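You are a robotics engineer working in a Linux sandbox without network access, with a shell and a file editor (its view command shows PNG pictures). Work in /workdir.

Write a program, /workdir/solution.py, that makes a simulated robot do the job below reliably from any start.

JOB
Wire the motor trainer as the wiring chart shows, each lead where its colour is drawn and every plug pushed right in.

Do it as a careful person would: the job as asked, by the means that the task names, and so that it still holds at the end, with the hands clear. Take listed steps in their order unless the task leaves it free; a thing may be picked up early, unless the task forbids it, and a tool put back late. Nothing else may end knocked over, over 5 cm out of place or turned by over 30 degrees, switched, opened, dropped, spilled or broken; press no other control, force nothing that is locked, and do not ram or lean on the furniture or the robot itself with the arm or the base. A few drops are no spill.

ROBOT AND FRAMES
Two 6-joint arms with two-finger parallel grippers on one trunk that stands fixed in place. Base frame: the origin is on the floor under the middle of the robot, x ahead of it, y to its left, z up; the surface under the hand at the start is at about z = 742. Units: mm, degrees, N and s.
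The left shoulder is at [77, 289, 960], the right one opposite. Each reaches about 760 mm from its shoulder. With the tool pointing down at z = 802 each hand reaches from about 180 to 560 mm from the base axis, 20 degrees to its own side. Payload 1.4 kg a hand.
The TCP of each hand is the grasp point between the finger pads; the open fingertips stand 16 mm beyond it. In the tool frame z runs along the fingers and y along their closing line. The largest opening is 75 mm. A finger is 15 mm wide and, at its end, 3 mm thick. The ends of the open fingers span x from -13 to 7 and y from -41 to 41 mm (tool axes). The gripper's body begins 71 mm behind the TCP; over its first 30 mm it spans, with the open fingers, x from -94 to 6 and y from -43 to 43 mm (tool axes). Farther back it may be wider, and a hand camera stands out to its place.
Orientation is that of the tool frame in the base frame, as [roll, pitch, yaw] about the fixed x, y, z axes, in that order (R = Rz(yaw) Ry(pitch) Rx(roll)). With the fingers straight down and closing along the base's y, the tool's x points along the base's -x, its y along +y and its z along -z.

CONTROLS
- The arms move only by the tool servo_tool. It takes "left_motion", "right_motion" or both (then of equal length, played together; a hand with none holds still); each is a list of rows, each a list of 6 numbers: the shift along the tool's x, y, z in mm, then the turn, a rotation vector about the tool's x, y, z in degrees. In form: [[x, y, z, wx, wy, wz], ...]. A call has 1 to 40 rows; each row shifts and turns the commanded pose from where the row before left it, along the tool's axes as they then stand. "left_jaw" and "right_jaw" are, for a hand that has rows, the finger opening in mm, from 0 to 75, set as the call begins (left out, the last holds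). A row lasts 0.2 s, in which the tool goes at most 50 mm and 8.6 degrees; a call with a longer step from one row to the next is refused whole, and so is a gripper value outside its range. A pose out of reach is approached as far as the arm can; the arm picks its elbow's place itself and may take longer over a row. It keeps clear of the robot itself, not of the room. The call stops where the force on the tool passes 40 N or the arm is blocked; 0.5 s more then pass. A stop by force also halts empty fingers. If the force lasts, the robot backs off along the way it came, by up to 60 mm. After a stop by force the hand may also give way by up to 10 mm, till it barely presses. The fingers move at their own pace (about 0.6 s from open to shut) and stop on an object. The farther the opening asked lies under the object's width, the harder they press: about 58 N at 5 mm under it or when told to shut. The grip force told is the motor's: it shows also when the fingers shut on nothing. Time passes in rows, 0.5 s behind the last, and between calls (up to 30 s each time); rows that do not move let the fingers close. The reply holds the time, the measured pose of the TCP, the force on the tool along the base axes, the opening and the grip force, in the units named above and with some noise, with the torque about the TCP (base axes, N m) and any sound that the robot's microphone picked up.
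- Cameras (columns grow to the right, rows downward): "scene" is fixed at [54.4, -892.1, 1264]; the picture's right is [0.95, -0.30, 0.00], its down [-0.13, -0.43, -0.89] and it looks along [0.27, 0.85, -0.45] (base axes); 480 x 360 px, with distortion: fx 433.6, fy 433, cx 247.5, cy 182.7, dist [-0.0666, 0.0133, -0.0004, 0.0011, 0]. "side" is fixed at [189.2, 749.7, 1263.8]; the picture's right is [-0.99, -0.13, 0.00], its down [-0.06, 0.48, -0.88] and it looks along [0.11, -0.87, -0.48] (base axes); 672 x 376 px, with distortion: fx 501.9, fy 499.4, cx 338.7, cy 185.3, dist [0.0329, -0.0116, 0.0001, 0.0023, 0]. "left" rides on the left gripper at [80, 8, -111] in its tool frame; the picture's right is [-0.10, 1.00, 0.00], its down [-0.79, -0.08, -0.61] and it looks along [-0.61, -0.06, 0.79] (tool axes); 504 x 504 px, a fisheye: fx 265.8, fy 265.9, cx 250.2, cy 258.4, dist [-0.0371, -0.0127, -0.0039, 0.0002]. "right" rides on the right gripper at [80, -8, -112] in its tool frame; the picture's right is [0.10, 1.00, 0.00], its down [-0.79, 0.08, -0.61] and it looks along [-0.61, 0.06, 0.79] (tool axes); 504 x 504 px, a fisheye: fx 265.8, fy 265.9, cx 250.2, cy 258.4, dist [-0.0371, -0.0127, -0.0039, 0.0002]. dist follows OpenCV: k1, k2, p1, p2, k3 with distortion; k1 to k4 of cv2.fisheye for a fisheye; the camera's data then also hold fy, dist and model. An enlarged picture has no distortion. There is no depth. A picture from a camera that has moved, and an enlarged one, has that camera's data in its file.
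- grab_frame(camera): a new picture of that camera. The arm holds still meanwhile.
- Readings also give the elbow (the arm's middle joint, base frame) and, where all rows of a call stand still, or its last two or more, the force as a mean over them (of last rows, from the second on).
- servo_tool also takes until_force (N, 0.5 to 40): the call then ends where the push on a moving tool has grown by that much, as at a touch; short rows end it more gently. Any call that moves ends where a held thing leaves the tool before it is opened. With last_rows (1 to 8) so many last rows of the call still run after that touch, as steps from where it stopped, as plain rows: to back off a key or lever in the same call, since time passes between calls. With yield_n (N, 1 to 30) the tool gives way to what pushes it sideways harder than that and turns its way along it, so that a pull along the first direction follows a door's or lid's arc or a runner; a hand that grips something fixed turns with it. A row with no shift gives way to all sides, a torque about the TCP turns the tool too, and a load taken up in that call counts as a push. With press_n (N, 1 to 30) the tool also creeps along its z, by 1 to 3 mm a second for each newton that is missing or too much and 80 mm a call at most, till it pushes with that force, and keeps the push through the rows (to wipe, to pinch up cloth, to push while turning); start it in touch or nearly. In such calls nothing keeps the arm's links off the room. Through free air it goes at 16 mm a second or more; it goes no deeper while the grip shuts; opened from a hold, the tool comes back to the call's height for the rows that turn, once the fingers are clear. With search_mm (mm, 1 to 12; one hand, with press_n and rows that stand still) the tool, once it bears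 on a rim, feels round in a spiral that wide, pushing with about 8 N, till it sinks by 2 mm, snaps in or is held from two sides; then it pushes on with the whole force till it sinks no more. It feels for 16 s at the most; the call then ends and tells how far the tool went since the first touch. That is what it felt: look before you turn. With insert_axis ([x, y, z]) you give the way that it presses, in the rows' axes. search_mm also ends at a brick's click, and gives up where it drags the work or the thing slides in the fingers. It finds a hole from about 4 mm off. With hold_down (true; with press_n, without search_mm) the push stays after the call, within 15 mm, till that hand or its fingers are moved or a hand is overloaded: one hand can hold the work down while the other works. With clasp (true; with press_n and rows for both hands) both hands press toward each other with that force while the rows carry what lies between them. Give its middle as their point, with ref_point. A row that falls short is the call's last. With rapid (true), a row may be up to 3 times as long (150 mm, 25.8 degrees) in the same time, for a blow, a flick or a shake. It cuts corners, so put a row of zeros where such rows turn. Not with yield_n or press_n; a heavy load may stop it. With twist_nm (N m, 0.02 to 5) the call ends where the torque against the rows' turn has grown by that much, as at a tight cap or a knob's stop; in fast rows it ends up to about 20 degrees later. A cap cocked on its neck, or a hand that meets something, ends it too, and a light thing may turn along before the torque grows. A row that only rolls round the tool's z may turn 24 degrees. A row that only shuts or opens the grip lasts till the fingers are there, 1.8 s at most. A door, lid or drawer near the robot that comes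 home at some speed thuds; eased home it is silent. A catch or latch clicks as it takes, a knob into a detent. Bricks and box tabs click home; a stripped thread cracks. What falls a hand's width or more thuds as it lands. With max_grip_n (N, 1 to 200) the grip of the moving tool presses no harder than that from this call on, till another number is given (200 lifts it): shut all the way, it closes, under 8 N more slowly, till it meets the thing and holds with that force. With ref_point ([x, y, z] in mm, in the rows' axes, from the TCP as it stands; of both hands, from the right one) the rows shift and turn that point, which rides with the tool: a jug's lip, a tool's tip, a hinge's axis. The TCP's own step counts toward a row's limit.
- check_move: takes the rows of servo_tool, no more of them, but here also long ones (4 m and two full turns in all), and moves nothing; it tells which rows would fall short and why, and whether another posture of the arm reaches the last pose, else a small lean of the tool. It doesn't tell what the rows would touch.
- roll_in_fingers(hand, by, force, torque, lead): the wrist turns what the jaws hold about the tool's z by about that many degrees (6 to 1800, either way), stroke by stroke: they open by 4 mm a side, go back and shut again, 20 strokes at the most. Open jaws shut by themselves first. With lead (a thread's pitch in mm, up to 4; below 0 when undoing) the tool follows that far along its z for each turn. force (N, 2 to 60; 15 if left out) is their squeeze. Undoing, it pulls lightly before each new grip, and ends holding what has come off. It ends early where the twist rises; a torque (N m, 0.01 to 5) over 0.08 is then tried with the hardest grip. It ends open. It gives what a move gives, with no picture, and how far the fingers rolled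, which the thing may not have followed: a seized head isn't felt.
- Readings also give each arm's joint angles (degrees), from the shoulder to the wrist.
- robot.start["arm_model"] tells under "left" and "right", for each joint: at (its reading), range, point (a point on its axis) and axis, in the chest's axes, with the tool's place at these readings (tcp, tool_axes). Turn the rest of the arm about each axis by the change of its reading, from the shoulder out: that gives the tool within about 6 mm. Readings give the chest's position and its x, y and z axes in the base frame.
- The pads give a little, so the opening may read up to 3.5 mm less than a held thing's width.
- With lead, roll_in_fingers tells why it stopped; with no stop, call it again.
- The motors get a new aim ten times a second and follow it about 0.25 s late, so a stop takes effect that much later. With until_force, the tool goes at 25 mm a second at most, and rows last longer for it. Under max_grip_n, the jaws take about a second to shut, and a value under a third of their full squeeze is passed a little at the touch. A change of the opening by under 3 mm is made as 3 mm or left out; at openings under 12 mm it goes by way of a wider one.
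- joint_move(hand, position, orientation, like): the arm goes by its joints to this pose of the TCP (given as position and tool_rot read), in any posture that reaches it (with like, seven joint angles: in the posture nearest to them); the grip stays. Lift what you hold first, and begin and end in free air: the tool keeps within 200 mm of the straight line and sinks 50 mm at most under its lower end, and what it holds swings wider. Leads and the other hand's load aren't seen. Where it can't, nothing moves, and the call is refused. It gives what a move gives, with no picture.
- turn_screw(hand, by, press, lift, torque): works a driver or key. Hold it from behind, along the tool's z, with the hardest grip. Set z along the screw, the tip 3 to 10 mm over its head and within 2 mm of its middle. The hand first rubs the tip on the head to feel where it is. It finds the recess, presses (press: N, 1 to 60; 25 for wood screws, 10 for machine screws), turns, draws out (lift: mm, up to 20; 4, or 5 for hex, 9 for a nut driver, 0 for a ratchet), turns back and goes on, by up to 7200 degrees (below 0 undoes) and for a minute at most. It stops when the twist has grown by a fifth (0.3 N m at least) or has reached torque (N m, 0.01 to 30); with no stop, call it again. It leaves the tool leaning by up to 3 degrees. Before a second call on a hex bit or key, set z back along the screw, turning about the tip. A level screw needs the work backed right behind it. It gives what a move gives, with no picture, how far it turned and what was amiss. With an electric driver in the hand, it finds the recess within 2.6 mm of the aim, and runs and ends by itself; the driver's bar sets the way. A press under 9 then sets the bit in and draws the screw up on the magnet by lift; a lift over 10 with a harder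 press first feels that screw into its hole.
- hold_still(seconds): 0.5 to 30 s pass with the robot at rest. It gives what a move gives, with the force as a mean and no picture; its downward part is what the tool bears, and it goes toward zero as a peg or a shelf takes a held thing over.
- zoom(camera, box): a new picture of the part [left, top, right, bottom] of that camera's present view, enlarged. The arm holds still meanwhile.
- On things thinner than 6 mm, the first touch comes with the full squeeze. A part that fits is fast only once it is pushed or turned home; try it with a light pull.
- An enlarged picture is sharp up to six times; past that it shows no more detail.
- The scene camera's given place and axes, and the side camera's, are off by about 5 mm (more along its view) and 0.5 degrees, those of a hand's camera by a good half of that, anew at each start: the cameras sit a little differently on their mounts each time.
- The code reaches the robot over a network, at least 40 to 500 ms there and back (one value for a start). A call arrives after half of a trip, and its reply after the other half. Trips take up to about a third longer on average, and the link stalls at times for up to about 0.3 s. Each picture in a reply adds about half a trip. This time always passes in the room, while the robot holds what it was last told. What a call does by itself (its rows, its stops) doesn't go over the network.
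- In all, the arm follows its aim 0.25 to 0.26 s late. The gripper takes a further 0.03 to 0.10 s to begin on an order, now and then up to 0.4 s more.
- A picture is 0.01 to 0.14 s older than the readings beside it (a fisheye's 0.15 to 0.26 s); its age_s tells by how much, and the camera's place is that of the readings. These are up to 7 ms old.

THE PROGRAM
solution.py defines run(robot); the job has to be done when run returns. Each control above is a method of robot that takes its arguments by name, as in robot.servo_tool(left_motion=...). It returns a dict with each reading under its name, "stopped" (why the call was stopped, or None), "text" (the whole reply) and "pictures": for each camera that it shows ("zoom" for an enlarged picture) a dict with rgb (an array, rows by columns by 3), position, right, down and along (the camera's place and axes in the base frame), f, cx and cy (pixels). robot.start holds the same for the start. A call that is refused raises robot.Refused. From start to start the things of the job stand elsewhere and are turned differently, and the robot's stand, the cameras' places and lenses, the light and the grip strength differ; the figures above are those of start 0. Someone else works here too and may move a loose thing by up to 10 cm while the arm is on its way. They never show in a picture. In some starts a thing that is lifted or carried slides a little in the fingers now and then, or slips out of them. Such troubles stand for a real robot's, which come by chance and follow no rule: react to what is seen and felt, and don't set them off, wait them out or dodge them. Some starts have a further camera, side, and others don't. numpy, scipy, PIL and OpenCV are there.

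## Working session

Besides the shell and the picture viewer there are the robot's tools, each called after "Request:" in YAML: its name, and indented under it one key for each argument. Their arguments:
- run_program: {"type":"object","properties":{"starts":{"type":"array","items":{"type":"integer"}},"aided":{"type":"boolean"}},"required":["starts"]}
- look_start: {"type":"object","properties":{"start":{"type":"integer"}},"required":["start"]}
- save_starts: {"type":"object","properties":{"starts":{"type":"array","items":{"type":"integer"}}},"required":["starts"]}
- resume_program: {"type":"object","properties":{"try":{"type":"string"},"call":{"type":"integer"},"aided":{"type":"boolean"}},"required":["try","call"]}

Start 0 reads:
clock: 0.0
left_position: [319.3, 97.2, 979.5]
left_tool_rot: [-179.7, 0.1, 179.8]
left_force: [0.1, 0.0, -0.1]
left_moment: [0.01, -0.01, -0.02]
left_finger_gap: 75.0
left_finger_force: 0.1
left_joint angles: [33.7, 20.4, 0.0, 80.6, 78.7, 89.8, 33.5]
left_elbow: [153.0, 238.1, 1208.1]
right_position: [332.6, -211.3, 978.9]
right_tool_rot: [179.7, -0.1, -179.9]
right_force: [0.3, -0.1, -0.2]
right_moment: [-0.01, 0.0, 0.02]
right_finger_gap: 75.0
right_finger_force: 0.2
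right_joint angles: [15.6, 12.4, 0.0, 91.1, 76.6, 89.7, 15.5]
right_elbow: [134.0, -279.0, 1218.0]
chest position: [0.0, 0.1, 959.9]
chest axes: [[1.0, 0.0, 0.0], [0.0, 1.0, 0.0], [0.0, 0.0, 1.0]]
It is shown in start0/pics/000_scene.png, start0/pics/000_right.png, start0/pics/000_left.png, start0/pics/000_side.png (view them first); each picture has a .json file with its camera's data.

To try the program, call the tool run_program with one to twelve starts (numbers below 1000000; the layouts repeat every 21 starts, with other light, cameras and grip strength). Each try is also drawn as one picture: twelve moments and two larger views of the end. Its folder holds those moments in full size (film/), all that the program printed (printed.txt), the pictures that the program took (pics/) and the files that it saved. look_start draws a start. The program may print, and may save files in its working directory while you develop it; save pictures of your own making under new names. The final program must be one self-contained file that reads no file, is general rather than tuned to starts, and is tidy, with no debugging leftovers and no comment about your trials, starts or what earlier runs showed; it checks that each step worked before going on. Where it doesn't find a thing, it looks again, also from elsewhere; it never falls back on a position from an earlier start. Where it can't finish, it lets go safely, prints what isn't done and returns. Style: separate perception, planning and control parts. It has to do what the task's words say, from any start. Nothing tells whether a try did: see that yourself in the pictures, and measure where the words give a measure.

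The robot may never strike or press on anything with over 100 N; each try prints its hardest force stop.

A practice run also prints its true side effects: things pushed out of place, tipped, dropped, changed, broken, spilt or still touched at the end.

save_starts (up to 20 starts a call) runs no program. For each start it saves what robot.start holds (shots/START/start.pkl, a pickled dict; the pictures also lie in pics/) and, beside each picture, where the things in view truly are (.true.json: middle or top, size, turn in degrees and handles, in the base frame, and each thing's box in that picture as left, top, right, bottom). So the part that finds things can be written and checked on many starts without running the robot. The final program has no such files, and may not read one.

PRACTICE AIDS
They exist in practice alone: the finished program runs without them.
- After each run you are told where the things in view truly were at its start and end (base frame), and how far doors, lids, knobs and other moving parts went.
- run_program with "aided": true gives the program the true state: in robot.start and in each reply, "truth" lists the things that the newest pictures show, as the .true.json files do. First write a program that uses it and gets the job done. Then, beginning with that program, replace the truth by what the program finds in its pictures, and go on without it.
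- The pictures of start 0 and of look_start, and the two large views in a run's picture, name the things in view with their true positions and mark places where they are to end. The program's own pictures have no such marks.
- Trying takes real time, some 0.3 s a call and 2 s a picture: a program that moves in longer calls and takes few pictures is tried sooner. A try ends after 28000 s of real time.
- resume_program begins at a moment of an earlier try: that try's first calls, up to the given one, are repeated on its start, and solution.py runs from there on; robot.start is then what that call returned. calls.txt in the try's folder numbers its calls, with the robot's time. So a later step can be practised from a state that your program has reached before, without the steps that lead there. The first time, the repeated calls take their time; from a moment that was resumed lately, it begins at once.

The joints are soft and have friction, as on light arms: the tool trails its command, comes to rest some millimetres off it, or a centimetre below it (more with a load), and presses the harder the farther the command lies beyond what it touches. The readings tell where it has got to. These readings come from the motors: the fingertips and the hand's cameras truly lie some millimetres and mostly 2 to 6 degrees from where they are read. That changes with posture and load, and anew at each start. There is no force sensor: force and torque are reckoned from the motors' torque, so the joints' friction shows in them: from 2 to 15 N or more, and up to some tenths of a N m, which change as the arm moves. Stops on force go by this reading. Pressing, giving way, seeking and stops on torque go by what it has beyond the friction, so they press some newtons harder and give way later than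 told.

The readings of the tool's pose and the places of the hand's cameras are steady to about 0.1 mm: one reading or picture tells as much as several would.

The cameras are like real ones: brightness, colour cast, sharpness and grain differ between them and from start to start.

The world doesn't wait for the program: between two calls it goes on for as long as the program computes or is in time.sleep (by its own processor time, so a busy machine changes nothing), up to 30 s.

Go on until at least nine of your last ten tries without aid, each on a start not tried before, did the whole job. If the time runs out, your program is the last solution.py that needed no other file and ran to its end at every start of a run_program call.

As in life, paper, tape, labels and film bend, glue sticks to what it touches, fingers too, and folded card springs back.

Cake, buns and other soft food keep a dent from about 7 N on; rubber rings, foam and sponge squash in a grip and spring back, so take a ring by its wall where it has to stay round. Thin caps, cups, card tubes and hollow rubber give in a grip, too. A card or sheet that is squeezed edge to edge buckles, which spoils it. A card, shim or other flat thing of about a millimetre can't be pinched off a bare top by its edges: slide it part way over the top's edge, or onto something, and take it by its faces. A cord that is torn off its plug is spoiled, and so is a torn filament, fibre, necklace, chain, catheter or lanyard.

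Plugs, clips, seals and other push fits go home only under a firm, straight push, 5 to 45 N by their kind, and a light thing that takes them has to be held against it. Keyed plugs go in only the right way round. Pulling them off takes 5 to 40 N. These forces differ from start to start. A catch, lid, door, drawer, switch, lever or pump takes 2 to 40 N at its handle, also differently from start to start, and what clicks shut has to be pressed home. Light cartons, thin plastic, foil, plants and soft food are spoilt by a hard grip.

```bash
cd /workdir; ls -laR . | head -60; cat start0/pics/*.json; nproc; free -g; python3 -V
```

```text
.:
total 16
drwxr-xr-x  4 agent agent 4096 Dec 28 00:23 .
drwxr-xr-x 22 root  root  4096 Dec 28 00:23 ..
drwxr-xr-x  2 agent agent 4096 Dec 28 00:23 pics
drwxr-xr-x  3 agent agent 4096 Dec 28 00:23 start0

./pics:
total 8
drwxr-xr-x 2 agent agent 4096 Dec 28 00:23 .
drwxr-xr-x 4 agent agent 4096 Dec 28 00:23 ..

./start0:
total 12
drwxr-xr-x 3 agent agent 4096 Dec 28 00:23 .
drwxr-xr-x 4 agent agent 4096 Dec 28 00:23 ..
drwxr-xr-x 2 agent agent 4096 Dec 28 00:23 pics

./start0/pics:
total 1416
drwxr-xr-x 2 agent agent   4096 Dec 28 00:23 .
drwxr-xr-x 3 agent agent   4096 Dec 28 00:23 ..
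-rw-r--r-- 1 agent agent    274 Jan  1  1970 000_left.json
-rw-r--r-- 1 agent agent 406419 Jan  1  1970 000_left.png
-rw-r--r-- 1 agent agent    275 Jan  1  1970 000_right.json
-rw-r--r-- 1 agent agent 360839 Jan  1  1970 000_right.png
-rw-r--r-- 1 agent agent    275 Jan  1  1970 000_scene.json
-rw-r--r-- 1 agent agent 280893 Jan  1  1970 000_scene.png
-rw-r--r-- 1 agent agent    272 Jan  1  1970 000_side.json
-rw-r--r-- 1 agent agent 365963 Jan  1  1970 000_side.png
{"position": [239.5, 106.7, 1090.1], "right": [0.1012, 0.9948, -0.0062], "down": [0.7854, -0.076, 0.6143], "along": [0.6106, -0.0671, -0.789], "f": 265.8, "cx": 250.2, "cy": 258.4, "fy": 265.9, "dist": [-0.0371, -0.0127, -0.0039, 0.0002], "model": "fisheye", "age_s": 0.168}{"position": [252.9, -219.1, 1090.4], "right": [-0.0981, 0.9952, 0.0038], "down": [0.7879, 0.0753, 0.6111], "along": [0.6079, 0.0629, -0.7915], "f": 265.8, "cx": 250.2, "cy": 258.4, "fy": 265.9, "dist": [-0.0371, -0.0127, -0.0039, 0.0002], "model": "fisheye", "age_s": 0.219}{"position": [54.4, -892.1, 1264.0], "right": [0.9541, -0.2994, 0.0], "down": [-0.1339, -0.4267, -0.8944], "along": [0.2678, 0.8534, -0.4472], "f": 433.6, "cx": 247.5, "cy": 182.7, "fy": 433.0, "dist": [-0.0666, 0.0133, -0.0004, 0.0011, 0], "model": "radial", "age_s": 0.113}{"position": [189.2, 749.7, 1263.8], "right": [-0.9917, -0.1287, 0.0], "down": [-0.0623, 0.48, -0.875], "along": [0.1126, -0.8678, -0.4841], "f": 501.9, "cx": 338.7, "cy": 185.3, "fy": 499.4, "dist": [0.0329, -0.0116, 0.0001, 0.0023, 0], "model": "radial", "age_s": 0.099}2
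               total        used        free      shared  buff/cache   available
Mem:               3           0           3           0           0           3
Swap:              0           0           0
Python 3.13.15
```

View /workdir/start0/pics/000_scene.png

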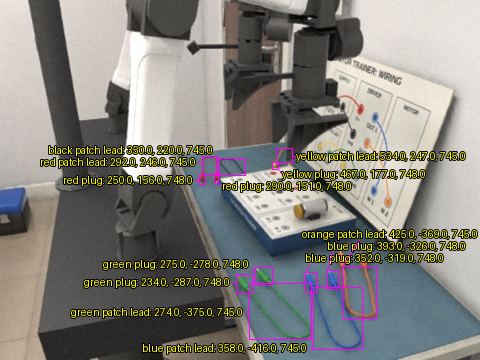

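View /workdir/start0/pics/000_right.png

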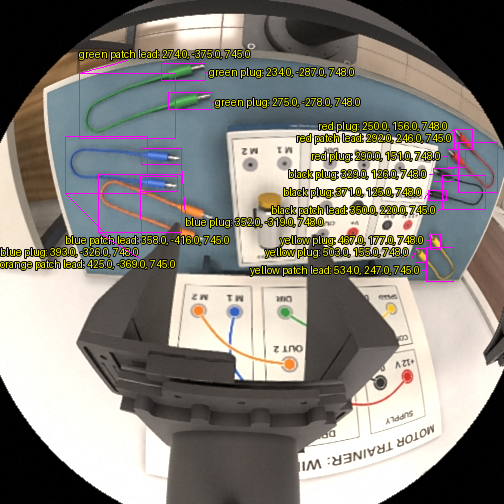

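View /workdir/start0/pics/000_left.png

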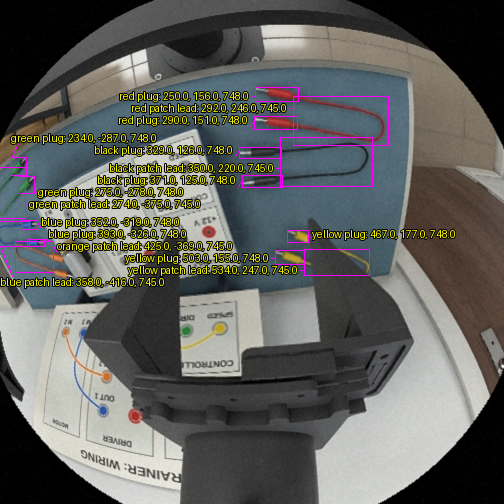

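View /workdir/start0/pics/000_side.png

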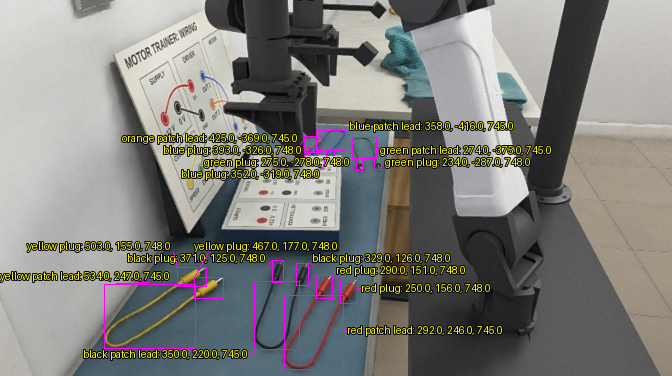

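Request:
save_starts:
  starts: [0,1,2,3,4,5,6,7,8,9,10,11,12,13,14,15,16,17,18,19]

```text
shots/0: start.pkl, pics/000_scene.true.json, pics/000_right.true.json, pics/000_left.true.json, pics/000_side.true.json
shots/1: start.pkl, pics/000_scene.true.json, pics/000_right.true.json, pics/000_left.true.json, pics/000_side.true.json
shots/2: start.pkl, pics/000_scene.true.json, pics/000_right.true.json, pics/000_left.true.json, pics/000_side.true.json
shots/3: start.pkl, pics/000_scene.true.json, pics/000_right.true.json, pics/000_left.true.json, pics/000_side.true.json
shots/4: start.pkl, pics/000_scene.true.json, pics/000_right.true.json, pics/000_left.true.json, pics/000_side.true.json
shots/5: start.pkl, pics/000_scene.true.json, pics/000_right.true.json, pics/000_left.true.json, pics/000_side.true.json
shots/6: start.pkl, pics/000_scene.true.json, pics/000_right.true.json, pics/000_left.true.json, pics/000_side.true.json
shots/7: start.pkl, pics/000_scene.true.json, pics/000_right.true.json, pics/000_left.true.json, pics/000_side.true.json
shots/8: start.pkl, pics/000_scene.true.json, pics/000_right.true.json, pics/000_left.true.json, pics/000_side.true.json
shots/9: start.pkl, pics/000_scene.true.json, pics/000_right.true.json, pics/000_left.true.json, pics/000_side.true.json
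shots/10: start.pkl, pics/000_scene.true.json, pics/000_right.true.json, pics/000_left.true.json, pics/000_side.true.json
shots/11: start.pkl, pics/000_scene.true.json, pics/000_right.true.json, pics/000_left.true.json, pics/000_side.true.json
shots/12: start.pkl, pics/000_scene.true.json, pics/000_right.true.json, pics/000_left.true.json, pics/000_side.true.json
shots/13: start.pkl, pics/000_scene.true.json, pics/000_right.true.json, pics/000_left.true.json, pics/000_side.true.json
shots/14: start.pkl, pics/000_scene.true.json, pics/000_right.true.json, pics/000_left.true.json, pics/000_side.true.json
shots/15: start.pkl, pics/000_scene.true.json, pics/000_right.true.json, pics/000_left.true.json, pics/000_side.true.json
shots/16: start.pkl, pics/000_scene.true.json, pics/000_right.true.json, pics/000_left.true.json, pics/000_side.true.json
shots/17: start.pkl, pics/000_scene.true.json, pics/000_right.true.json, pics/000_left.true.json, pics/000_side.true.json
shots/18: start.pkl, pics/000_scene.true.json, pics/000_right.true.json, pics/000_left.true.json, pics/000_side.true.json
shots/19: start.pkl, pics/000_scene.true.json, pics/000_right.true.json, pics/000_left.true.json, pics/000_side.true.json
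```

```bash
cd /workdir; ls -R shots/0; for c in scene right left side; do echo $c; cat shots/0/pics/000_$c.true.json; echo; done; python3 -c "
import pickle
d=pickle.load(open('shots/0/start.pkl','rb'))
for k,v in d.items():
    if k=='pictures':
        for c,p in v.items(): print(c,{a:(b if a!='rgb' else b.shape) for a,b in p.items()})
    else: print(k,repr(v))
"; pip list 2>/dev/null
```

```text
shots/0:
pics
start.pkl

shots/0/pics:
000_left.json
000_left.png
000_left.true.json
000_right.json
000_right.png
000_right.true.json
000_scene.json
000_scene.png
000_scene.true.json
000_side.json
000_side.png
000_side.true.json
scene
{"time_s": 0.0, "things": [{"name": "red patch lead", "centre": [292.0, 246.0, 745.0], "corners": [[258.0, 180.0, 748.0], [296.0, 175.0, 748.0], [319.0, 298.0, 744.0], [289.0, 305.0, 744.0]], "top_z": 748.0, "box": [202, 156, 217, 174]}, {"name": "red plug", "centre": [250.0, 156.0, 748.0], "size": [12.0, 12.0, 54.0], "yaw": 162.0, "tilt": 90, "foot_top_z": [742.0, 754.0], "box": [199, 174, 205, 184]}, {"name": "red plug", "centre": [290.0, 151.0, 748.0], "size": [12.0, 12.0, 54.0], "yaw": 164.0, "tilt": 90, "foot_top_z": [742.0, 754.0], "box": [214, 173, 218, 183]}, {"name": "black patch lead", "centre": [350.0, 220.0, 745.0], "corners": [[334.0, 276.0, 744.0], [331.0, 151.0, 748.0], [370.0, 150.0, 748.0], [364.0, 272.0, 744.0]], "top_z": 748.0, "box": [219, 158, 245, 175]}, {"name": "black plug", "centre": [329.0, 126.0, 748.0], "size": [12.0, 12.0, 54.0], "yaw": -4.0, "tilt": 90, "foot_top_z": [742.0, 754.0]}, {"name": "black plug", "centre": [371.0, 125.0, 748.0], "size": [12.0, 12.0, 54.0], "yaw": 2.0, "tilt": 90, "foot_top_z": [742.0, 754.0]}, {"name": "yellow patch lead", "centre": [534.0, 247.0, 745.0], "corners": [[480.0, 198.0, 748.0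], [516.0, 177.0, 748.0], [575.0, 286.0, 744.0], [552.0, 304.0, 744.0]], "top_z": 748.0, "box": [276, 148, 292, 163]}, {"name": "yellow plug", "centre": [467.0, 177.0, 748.0], "size": [12.0, 12.0, 54.0], "yaw": -29.0, "tilt": 90, "foot_top_z": [742.0, 754.0], "box": [272, 162, 278, 169]}, {"name": "yellow plug", "centre": [503.0, 155.0, 748.0], "size": [12.0, 12.0, 54.0], "yaw": -29.0, "tilt": 90, "foot_top_z": [742.0, 754.0]}, {"name": "green patch lead", "centre": [274.0, -375.0, 745.0], "corners": [[239.0, -312.0, 748.0], [270.0, -431.0, 744.0], [302.0, -427.0, 744.0], [280.0, -303.0, 748.0]], "top_z": 748.0, "box": [249, 283, 311, 339]}, {"name": "green plug", "centre": [234.0, -287.0, 748.0], "size": [12.0, 12.0, 54.0], "yaw": -169.0, "tilt": 90, "foot_top_z": [742.0, 754.0], "box": [236, 274, 252, 293]}, {"name": "green plug", "centre": [275.0, -278.0, 748.0], "size": [12.0, 12.0, 54.0], "yaw": 13.0, "tilt": 90, "foot_top_z": [742.0, 754.0], "box": [255, 267, 272, 285]}, {"name": "blue patch lead", "centre": [358.0, -416.0, 745.0], "corners": [[336.0, -471.0, 744.0], [365.0, -473.0, 744.0], [389.0, -351.0, 748.0], [348.0, -344.0, 748.0]], "top_z": 748.0, "box": [313, 287, 362, 349]}, {"name": "blue plug", "centre": [352.0, -319.0, 748.0], "size": [12.0, 12.0, 54.0], "yaw": -9.0, "tilt": 90, "foot_top_z": [742.0, 754.0], "box": [305, 272, 316, 292]}, {"name": "blue plug", "centre": [393.0, -326.0, 748.0], "size": [12.0, 12.0, 54.0], "yaw": 170.0, "tilt": 90, "foot_top_z": [742.0, 754.0], "box": [327, 270, 338, 289]}, {"name": "orange patch lead", "centre": [425.0, -369.0, 745.0], "corners": [[390.0, -411.0, 744.0], [420.0, -426.0, 744.0], [470.0, -313.0, 748.0], [431.0, -297.0, 748.0]], "top_z": 748.0, "box": [342, 266, 376, 318]}]}
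right
{"time_s": 0.0, "things": [{"name": "red patch lead", "centre": [292.0, 246.0, 745.0], "corners": [[258.0, 180.0, 748.0], [296.0, 175.0, 748.0], [319.0, 298.0, 744.0], [289.0, 305.0, 744.0]], "top_z": 748.0, "box": [458, 142, 497, 192]}, {"name": "red plug", "centre": [250.0, 156.0, 748.0], "size": [12.0, 12.0, 54.0], "yaw": 162.0, "tilt": 90, "foot_top_z": [742.0, 754.0], "box": [454, 129, 472, 149]}, {"name": "red plug", "centre": [290.0, 151.0, 748.0], "size": [12.0, 12.0, 54.0], "yaw": 164.0, "tilt": 90, "foot_top_z": [742.0, 754.0], "box": [447, 149, 465, 167]}, {"name": "black patch lead", "centre": [350.0, 220.0, 745.0], "corners": [[334.0, 276.0, 744.0], [331.0, 151.0, 748.0], [370.0, 150.0, 748.0], [364.0, 272.0, 744.0]], "top_z": 748.0, "box": [442, 175, 485, 209]}, {"name": "black plug", "centre": [329.0, 126.0, 748.0], "size": [12.0, 12.0, 54.0], "yaw": -4.0, "tilt": 90, "foot_top_z": [742.0, 754.0], "box": [433, 168, 453, 181]}, {"name": "black plug", "centre": [371.0, 125.0, 748.0], "size": [12.0, 12.0, 54.0], "yaw": 2.0, "tilt": 90, "foot_top_z": [742.0, 754.0], "box": [428, 190, 446, 200]}, {"name": "yellow patch lead", "centre": [534.0, 247.0, 745.0], "corners": [[480.0, 198.0, 748.0], [516.0, 177.0, 748.0], [575.0, 286.0, 744.0], [552.0, 304.0, 744.0]], "top_z": 748.0, "box": [426, 247, 453, 281]}, {"name": "yellow plug", "centre": [467.0, 177.0, 748.0], "size": [12.0, 12.0, 54.0], "yaw": -29.0, "tilt": 90, "foot_top_z": [742.0, 754.0], "box": [430, 234, 440, 249]}, {"name": "yellow plug", "centre": [503.0, 155.0, 748.0], "size": [12.0, 12.0, 54.0], "yaw": -29.0, "tilt": 90, "foot_top_z": [742.0, 754.0], "box": [415, 248, 427, 262]}, {"name": "green patch lead", "centre": [274.0, -375.0, 745.0], "corners": [[239.0, -312.0, 748.0], [270.0, -431.0,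 744.0], [302.0, -427.0, 744.0], [280.0, -303.0, 748.0]], "top_z": 748.0, "box": [79, 73, 175, 138]}, {"name": "green plug", "centre": [234.0, -287.0, 748.0], "size": [12.0, 12.0, 54.0], "yaw": -169.0, "tilt": 90, "foot_top_z": [742.0, 754.0], "box": [161, 63, 205, 80]}, {"name": "green plug", "centre": [275.0, -278.0, 748.0], "size": [12.0, 12.0, 54.0], "yaw": 13.0, "tilt": 90, "foot_top_z": [742.0, 754.0], "box": [168, 92, 211, 109]}, {"name": "blue patch lead", "centre": [358.0, -416.0, 745.0], "corners": [[336.0, -471.0, 744.0], [365.0, -473.0, 744.0], [389.0, -351.0, 748.0], [348.0, -344.0, 748.0]], "top_z": 748.0, "box": [65, 136, 147, 193]}, {"name": "blue plug", "centre": [352.0, -319.0, 748.0], "size": [12.0, 12.0, 54.0], "yaw": -9.0, "tilt": 90, "foot_top_z": [742.0, 754.0], "box": [141, 148, 181, 164]}, {"name": "blue plug", "centre": [393.0, -326.0, 748.0], "size": [12.0, 12.0, 54.0], "yaw": 170.0, "tilt": 90, "foot_top_z": [742.0, 754.0], "box": [140, 176, 177, 191]}, {"name": "orange patch lead", "centre": [425.0, -369.0, 745.0], "corners": [[390.0, -411.0, 744.0], [420.0, -426.0, 744.0], [470.0, -313.0, 748.0], [431.0, -297.0, 748.0]], "top_z": 748.0, "box": [98, 174, 181, 232]}]}
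left
{"time_s": 0.0, "things": [{"name": "red patch lead", "centre": [292.0, 246.0, 745.0], "corners": [[258.0, 180.0, 748.0], [296.0, 175.0, 748.0], [319.0, 298.0, 744.0], [289.0, 305.0, 744.0]], "top_z": 748.0, "box": [293, 96, 388, 145]}, {"name": "red plug", "centre": [250.0, 156.0, 748.0], "size": [12.0, 12.0, 54.0], "yaw": 162.0, "tilt": 90, "foot_top_z": [742.0, 754.0], "box": [255, 87, 298, 101]}, {"name": "red plug", "centre": [290.0, 151.0, 748.0], "size": [12.0, 12.0, 54.0], "yaw": 164.0, "tilt": 90, "foot_top_z": [742.0, 754.0], "box": [254, 116, 297, 129]}, {"name": "black patch lead", "centre": [350.0, 220.0, 745.0], "corners": [[334.0, 276.0, 744.0], [331.0, 151.0, 748.0], [370.0, 150.0, 748.0], [364.0, 272.0, 744.0]], "top_z": 748.0, "box": [280, 137, 372, 186]}, {"name": "black plug", "centre": [329.0, 126.0, 748.0], "size": [12.0, 12.0, 54.0], "yaw": -4.0, "tilt": 90, "foot_top_z": [742.0, 754.0], "box": [239, 147, 281, 158]}, {"name": "black plug", "centre": [371.0, 125.0, 748.0], "size": [12.0, 12.0, 54.0], "yaw": 2.0, "tilt": 90, "foot_top_z": [742.0, 754.0], "box": [242, 175, 282, 187]}, {"name": "yellow patch lead", "centre": [534.0, 247.0, 745.0], "corners": [[480.0, 198.0, 748.0], [516.0, 177.0, 748.0], [575.0, 286.0, 744.0], [552.0, 304.0, 744.0]], "top_z": 748.0, "box": [304, 249, 369, 275]}, {"name": "yellow plug", "centre": [467.0, 177.0, 748.0], "size": [12.0, 12.0, 54.0], "yaw": -29.0, "tilt": 90, "foot_top_z": [742.0, 754.0], "box": [287, 230, 308, 242]}, {"name": "yellow plug", "centre": [503.0, 155.0, 748.0], "size": [12.0, 12.0, 54.0], "yaw": -29.0, "tilt": 90, "foot_top_z": [742.0, 754.0], "box": [275, 250, 304, 264]}, {"name": "green patch lead", "centre": [274.0, -375.0, 745.0], "corners": [[239.0, -312.0, 748.0], [270.0, -431.0, 744.0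], [302.0, -427.0, 744.0], [280.0, -303.0, 748.0]], "top_z": 748.0, "box": [-9, 167, 25, 218]}, {"name": "green plug", "centre": [234.0, -287.0, 748.0], "size": [12.0, 12.0, 54.0], "yaw": -169.0, "tilt": 90, "foot_top_z": [742.0, 754.0], "box": [11, 157, 26, 175]}, {"name": "green plug", "centre": [275.0, -278.0, 748.0], "size": [12.0, 12.0, 54.0], "yaw": 13.0, "tilt": 90, "foot_top_z": [742.0, 754.0], "box": [19, 176, 34, 193]}, {"name": "blue patch lead", "centre": [358.0, -416.0, 745.0], "corners": [[336.0, -471.0, 744.0], [365.0, -473.0, 744.0], [389.0, -351.0, 748.0], [348.0, -344.0, 748.0]], "top_z": 748.0, "box": [-4, 221, 29, 246]}, {"name": "blue plug", "centre": [352.0, -319.0, 748.0], "size": [12.0, 12.0, 54.0], "yaw": -9.0, "tilt": 90, "foot_top_z": [742.0, 754.0], "box": [21, 220, 37, 229]}, {"name": "blue plug", "centre": [393.0, -326.0, 748.0], "size": [12.0, 12.0, 54.0], "yaw": 170.0, "tilt": 90, "foot_top_z": [742.0, 754.0], "box": [27, 239, 44, 246]}, {"name": "orange patch lead", "centre": [425.0, -369.0, 745.0], "corners": [[390.0, -411.0, 744.0], [420.0, -426.0, 744.0], [470.0, -313.0, 748.0], [431.0, -297.0, 748.0]], "top_z": 748.0, "box": [15, 241, 53, 272]}]}
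side
{"time_s": 0.0, "things": [{"name": "red patch lead", "centre": [292.0, 246.0, 745.0], "corners": [[258.0, 180.0, 748.0], [296.0, 175.0, 748.0], [319.0, 298.0, 744.0], [289.0, 305.0, 744.0]], "top_z": 748.0, "box": [284, 295, 343, 369]}, {"name": "red plug", "centre": [250.0, 156.0, 748.0], "size": [12.0, 12.0, 54.0], "yaw": 162.0, "tilt": 90, "foot_top_z": [742.0, 754.0], "box": [340, 279, 357, 303]}, {"name": "red plug", "centre": [290.0, 151.0, 748.0], "size": [12.0, 12.0, 54.0], "yaw": 164.0, "tilt": 90, "foot_top_z": [742.0, 754.0], "box": [316, 275, 332, 298]}, {"name": "black patch lead", "centre": [350.0, 220.0, 745.0], "corners": [[334.0, 276.0, 744.0], [331.0, 151.0, 748.0], [370.0, 150.0, 748.0], [364.0, 272.0, 744.0]], "top_z": 748.0, "box": [254, 281, 299, 349]}, {"name": "black plug", "centre": [329.0, 126.0, 748.0], "size": [12.0, 12.0, 54.0], "yaw": -4.0, "tilt": 90, "foot_top_z": [742.0, 754.0], "box": [296, 263, 308, 285]}, {"name": "black plug", "centre": [371.0, 125.0, 748.0], "size": [12.0, 12.0, 54.0], "yaw": 2.0, "tilt": 90, "foot_top_z": [742.0, 754.0], "box": [272, 260, 283, 282]}, {"name": "yellow patch lead", "centre": [534.0, 247.0, 745.0], "corners": [[480.0, 198.0, 748.0], [516.0, 177.0, 748.0], [575.0, 286.0, 744.0], [552.0, 304.0, 744.0]], "top_z": 748.0, "box": [104, 284, 195, 348]}, {"name": "yellow plug", "centre": [467.0, 177.0, 748.0], "size": [12.0, 12.0, 54.0], "yaw": -29.0, "tilt": 90, "foot_top_z": [742.0, 754.0], "box": [194, 277, 223, 298]}, {"name": "yellow plug", "centre": [503.0, 155.0, 748.0], "size": [12.0, 12.0, 54.0], "yaw": -29.0, "tilt": 90, "foot_top_z": [742.0, 754.0], "box": [177, 267, 206, 286]}, {"name": "green patch lead", "centre": [274.0, -375.0, 745.0], "corners": [[239.0, -312.0, 748.0], [270.0, -431.0, 744.0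], [302.0, -427.0, 744.0], [280.0, -303.0, 748.0]], "top_z": 748.0, "box": [352, 137, 376, 158]}, {"name": "green plug", "centre": [234.0, -287.0, 748.0], "size": [12.0, 12.0, 54.0], "yaw": -169.0, "tilt": 90, "foot_top_z": [742.0, 754.0], "box": [374, 157, 381, 169]}, {"name": "green plug", "centre": [275.0, -278.0, 748.0], "size": [12.0, 12.0, 54.0], "yaw": 13.0, "tilt": 90, "foot_top_z": [742.0, 754.0], "box": [356, 158, 362, 170]}, {"name": "blue patch lead", "centre": [358.0, -416.0, 745.0], "corners": [[336.0, -471.0, 744.0], [365.0, -473.0, 744.0], [389.0, -351.0, 748.0], [348.0, -344.0, 748.0]], "top_z": 748.0, "box": [316, 130, 345, 150]}, {"name": "blue plug", "centre": [352.0, -319.0, 748.0], "size": [12.0, 12.0, 54.0], "yaw": -9.0, "tilt": 90, "foot_top_z": [742.0, 754.0], "box": [326, 149, 334, 155]}, {"name": "blue plug", "centre": [393.0, -326.0, 748.0], "size": [12.0, 12.0, 54.0], "yaw": 170.0, "tilt": 90, "foot_top_z": [742.0, 754.0], "box": [308, 147, 317, 155]}, {"name": "orange patch lead", "centre": [425.0, -369.0, 745.0], "corners": [[390.0, -411.0, 744.0], [420.0, -426.0, 744.0], [470.0, -313.0, 748.0], [431.0, -297.0, 748.0]], "top_z": 748.0, "box": [304, 136, 321, 152]}]}
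stopped None
text 'clock: 0.0\nleft_position: [319.3, 97.2, 979.5]\nleft_tool_rot: [-179.7, 0.1, 179.8]\nleft_force: [0.1, 0.0, -0.1]\nleft_moment: [0.01, -0.01, -0.02]\nleft_finger_gap: 75.0\nleft_finger_force: 0.1\nleft_joint angles: [33.7, 20.4, 0.0, 80.6, 78.7, 89.8, 33.5]\nleft_elbow: [153.0, 238.1, 1208.1]\nright_position: [332.6, -211.3, 978.9]\nright_tool_rot: [179.7, -0.1, -179.9]\nright_force: [0.3, -0.1, -0.2]\nright_moment: [-0.01, 0.0, 0.02]\nright_finger_gap: 75.0\nright_finger_force: 0.2\nright_joint angles: [15.6, 12.4, 0.0, 91.1, 76.6, 89.7, 15.5]\nright_elbow: [134.0, -279.0, 1218.0]\nchest position: [0.0, 0.1, 959.9]\nchest axes: [[1.0, 0.0, 0.0], [0.0, 1.0, 0.0], [0.0, 0.0, 1.0]]'
clock 0.0
left_position [319.3, 97.2, 979.5]
left_tool_rot [-179.7, 0.1, 179.8]
left_force [0.1, 0.0, -0.1]
left_moment [0.01, -0.01, -0.02]
left_finger_gap 75.0
left_finger_force 0.1
left_joint angles [33.7, 20.4, 0.0, 80.6, 78.7, 89.8, 33.5]
left_elbow [153.0, 238.1, 1208.1]
right_position [332.6, -211.3, 978.9]
right_tool_rot [179.7, -0.1, -179.9]
right_force [0.3, -0.1, -0.2]
right_moment [-0.01, 0.0, 0.02]
right_finger_gap 75.0
right_finger_force 0.2
right_joint angles [15.6, 12.4, 0.0, 91.1, 76.6, 89.7, 15.5]
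right_elbow [134.0, -279.0, 1218.0]
chest position [0.0, 0.1, 959.9]
chest axes [[1.0, 0.0, 0.0], [0.0, 1.0, 0.0], [0.0, 0.0, 1.0]]
scene {'position': array([  54.4, -892.1, 1264. ]), 'right': array([ 0.9541, -0.2994,  0.    ]), 'down': array([-0.1339, -0.4267, -0.8944]), 'along': array([ 0.2678,  0.8534, -0.4472]), 'f': 433.6, 'cx': 247.5, 'cy': 182.7, 'fy': 433.0, 'dist': array([-0.0666,  0.0133, -0.0004,  0.0011,  0.    ]), 'model': 'radial', 'age_s': 0.113, 'rgb': (360, 480, 3)}
right {'position': array([ 252.9, -219.1, 1090.4]), 'right': array([-0.0981,  0.9952,  0.0038]), 'down': array([0.7879, 0.0753, 0.6111]), 'along': array([ 0.6079,  0.0629, -0.7915]), 'f': 265.8, 'cx': 250.2, 'cy': 258.4, 'fy': 265.9, 'dist': array([-0.0371, -0.0127, -0.0039,  0.0002]), 'model': 'fisheye', 'age_s': 0.219, 'rgb': (504, 504, 3)}
left {'position': array([ 239.5,  106.7, 1090.1]), 'right': array([ 0.1012,  0.9948, -0.0062]), 'down': array([ 0.7854, -0.076 ,  0.6143]), 'along': array([ 0.6106, -0.0671, -0.789 ]), 'f': 265.8, 'cx': 250.2, 'cy': 258.4, 'fy': 265.9, 'dist': array([-0.0371, -0.0127, -0.0039,  0.0002]), 'model': 'fisheye', 'age_s': 0.168, 'rgb': (504, 504, 3)}
side {'position': array([ 189.2,  749.7, 1263.8]), 'right': array([-0.9917, -0.1287,  0.    ]), 'down': array([-0.0623,  0.48  , -0.875 ]), 'along': array([ 0.1126, -0.8678, -0.4841]), 'f': 501.9, 'cx': 338.7, 'cy': 185.3, 'fy': 499.4, 'dist': array([ 0.0329, -0.0116,  0.0001,  0.0023,  0.    ]), 'model': 'radial', 'age_s': 0.099, 'rgb': (376, 672, 3)}
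arm_model {'left': {'at': [33.69, 20.36, 0.0, 80.61, 78.75, 89.78, 33.51], 'range': [[-148.0, 173.0], [-88.0, 118.0], [0.0, 0.0], [2.0, 175.0], [-88.0, 88.0], [2.0, 178.0], [-118.0, 118.0]], 'point': [[60.0, 300.0, -40.9], [76.6, 288.9, 0.0], [76.6, 288.9, 0.0], [153.1, 237.9, 247.5], [362.7, 98.2, 259.8], [395.9, 76.1, 186.0], [363.1, 97.8, 150.5]], 'axis': [[0.0, 0.0, -1.0], [0.5547, 0.832, 0.0], [0.0, 0.0, 0.0], [0.5547, 0.832, 0.0], [0.5547, 0.832, 0.0], [0.832, -0.5547, 0.0049], [-0.0019, 0.0059, 1.0]], 'slides': [False, False, False, False, False, False, False], 'tcp': [319.3, 97.2, 19.4], 'tool_axes': [[-1.0, 0.0032, -0.002], [0.0032, 1.0, -0.0059], [0.0019, -0.0059, -1.0]]}, 'right': {'at': [15.55, 12.38, 0.0, 91.1, 76.55, 89.73, 15.48], 'range': [[-148.0, 173.0], [-88.0, 118.0], [0.0, 0.0], [2.0, 175.0], [-88.0, 88.0], [2.0, 178.0], [-118.0, 118.0]], 'point': [[60.0, -300.0, -40.9], [79.3, -294.6, 0.0], [79.3, -294.6, 0.0], [133.8, -279.4, 257.9], [376.8, -211.8, 259.1], [414.8, -201.2, 185.1], [376.7, -211.7, 149.8]], 'axis': [[0.0, 0.0, 1.0], [-0.2681, 0.9634, 0.0], [0.0, 0.0, 0.0], [-0.2681, 0.9634, 0.0], [-0.2681, 0.9634, 0.0], [-0.9634, -0.2681, 0.0006], [-0.0018, 0.0044, -1.0]], 'slides': [False, False, False, False, False, False, False], 'tcp': [332.5, -211.2, 18.9], 'tool_axes': [[-1.0, -0.0012, 0.0018], [-0.0012, 1.0, 0.0044], [-0.0018, 0.0044, -1.0]]}}
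```

```bash
cd /workdir; cat > mont.py <<'E'
import sys, numpy as np
from PIL import Image
def mont(files, out, cols, scale=1.0):
    ims=[Image.open(f).convert('RGB') if isinstance(f,str) else Image.fromarray(f) for f in files]
    ims=[i.resize((int(i.width*scale),int(i.height*scale)),Image.LANCZOS) for i in ims]
    w=max(i.width for i in ims);h=max(i.height for i in ims)
    rows=(len(ims)+cols-1)//cols
    M=Image.new('RGB',(w*cols,h*rows))
    for k,i in enumerate(ims): M.paste(i,((k%cols)*w,(k//cols)*h))
    M.save(out)
if __name__=='__main__':
    mont(sys.argv[4:],sys.argv[1],int(sys.argv[2]),float(sys.argv[3]))
E
mkdir -p v; python3 mont.py v/a.png 4 1 shots/{0,1,2,3,4,5,6,7,8,9,10,11}/pics/000_scene.png;  python3 mont.py v/b.png 4 1 shots/{0,1,2,3,4,5,6,7,8,9,10,11}/pics/000_right.png; python3 -c "import cv2,scipy,numpy;print(cv2.__version__,scipy.__version__,numpy.__version__)"; python3 -c "import matplotlib"; python3 -c "import torch"; python3 -c "import mujoco";  which gcc g++
```

```text
4.12.0 1.16.1 2.3.5Traceback (most recent call last):
  File "<string>", line 1, in <module>
    import matplotlib
ModuleNotFoundError: No module named 'matplotlib'
Traceback (most recent call last):
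  File "<string>", line 1, in <module>
    import torch
ModuleNotFoundError: No module named 'torch'
which: no gcc in (/usr/local/sbin:/usr/local/bin:/usr/sbin:/usr/bin:/sbin:/bin)
which: no g++ in (/usr/local/sbin:/usr/local/bin:/usr/sbin:/usr/bin:/sbin:/bin)
```

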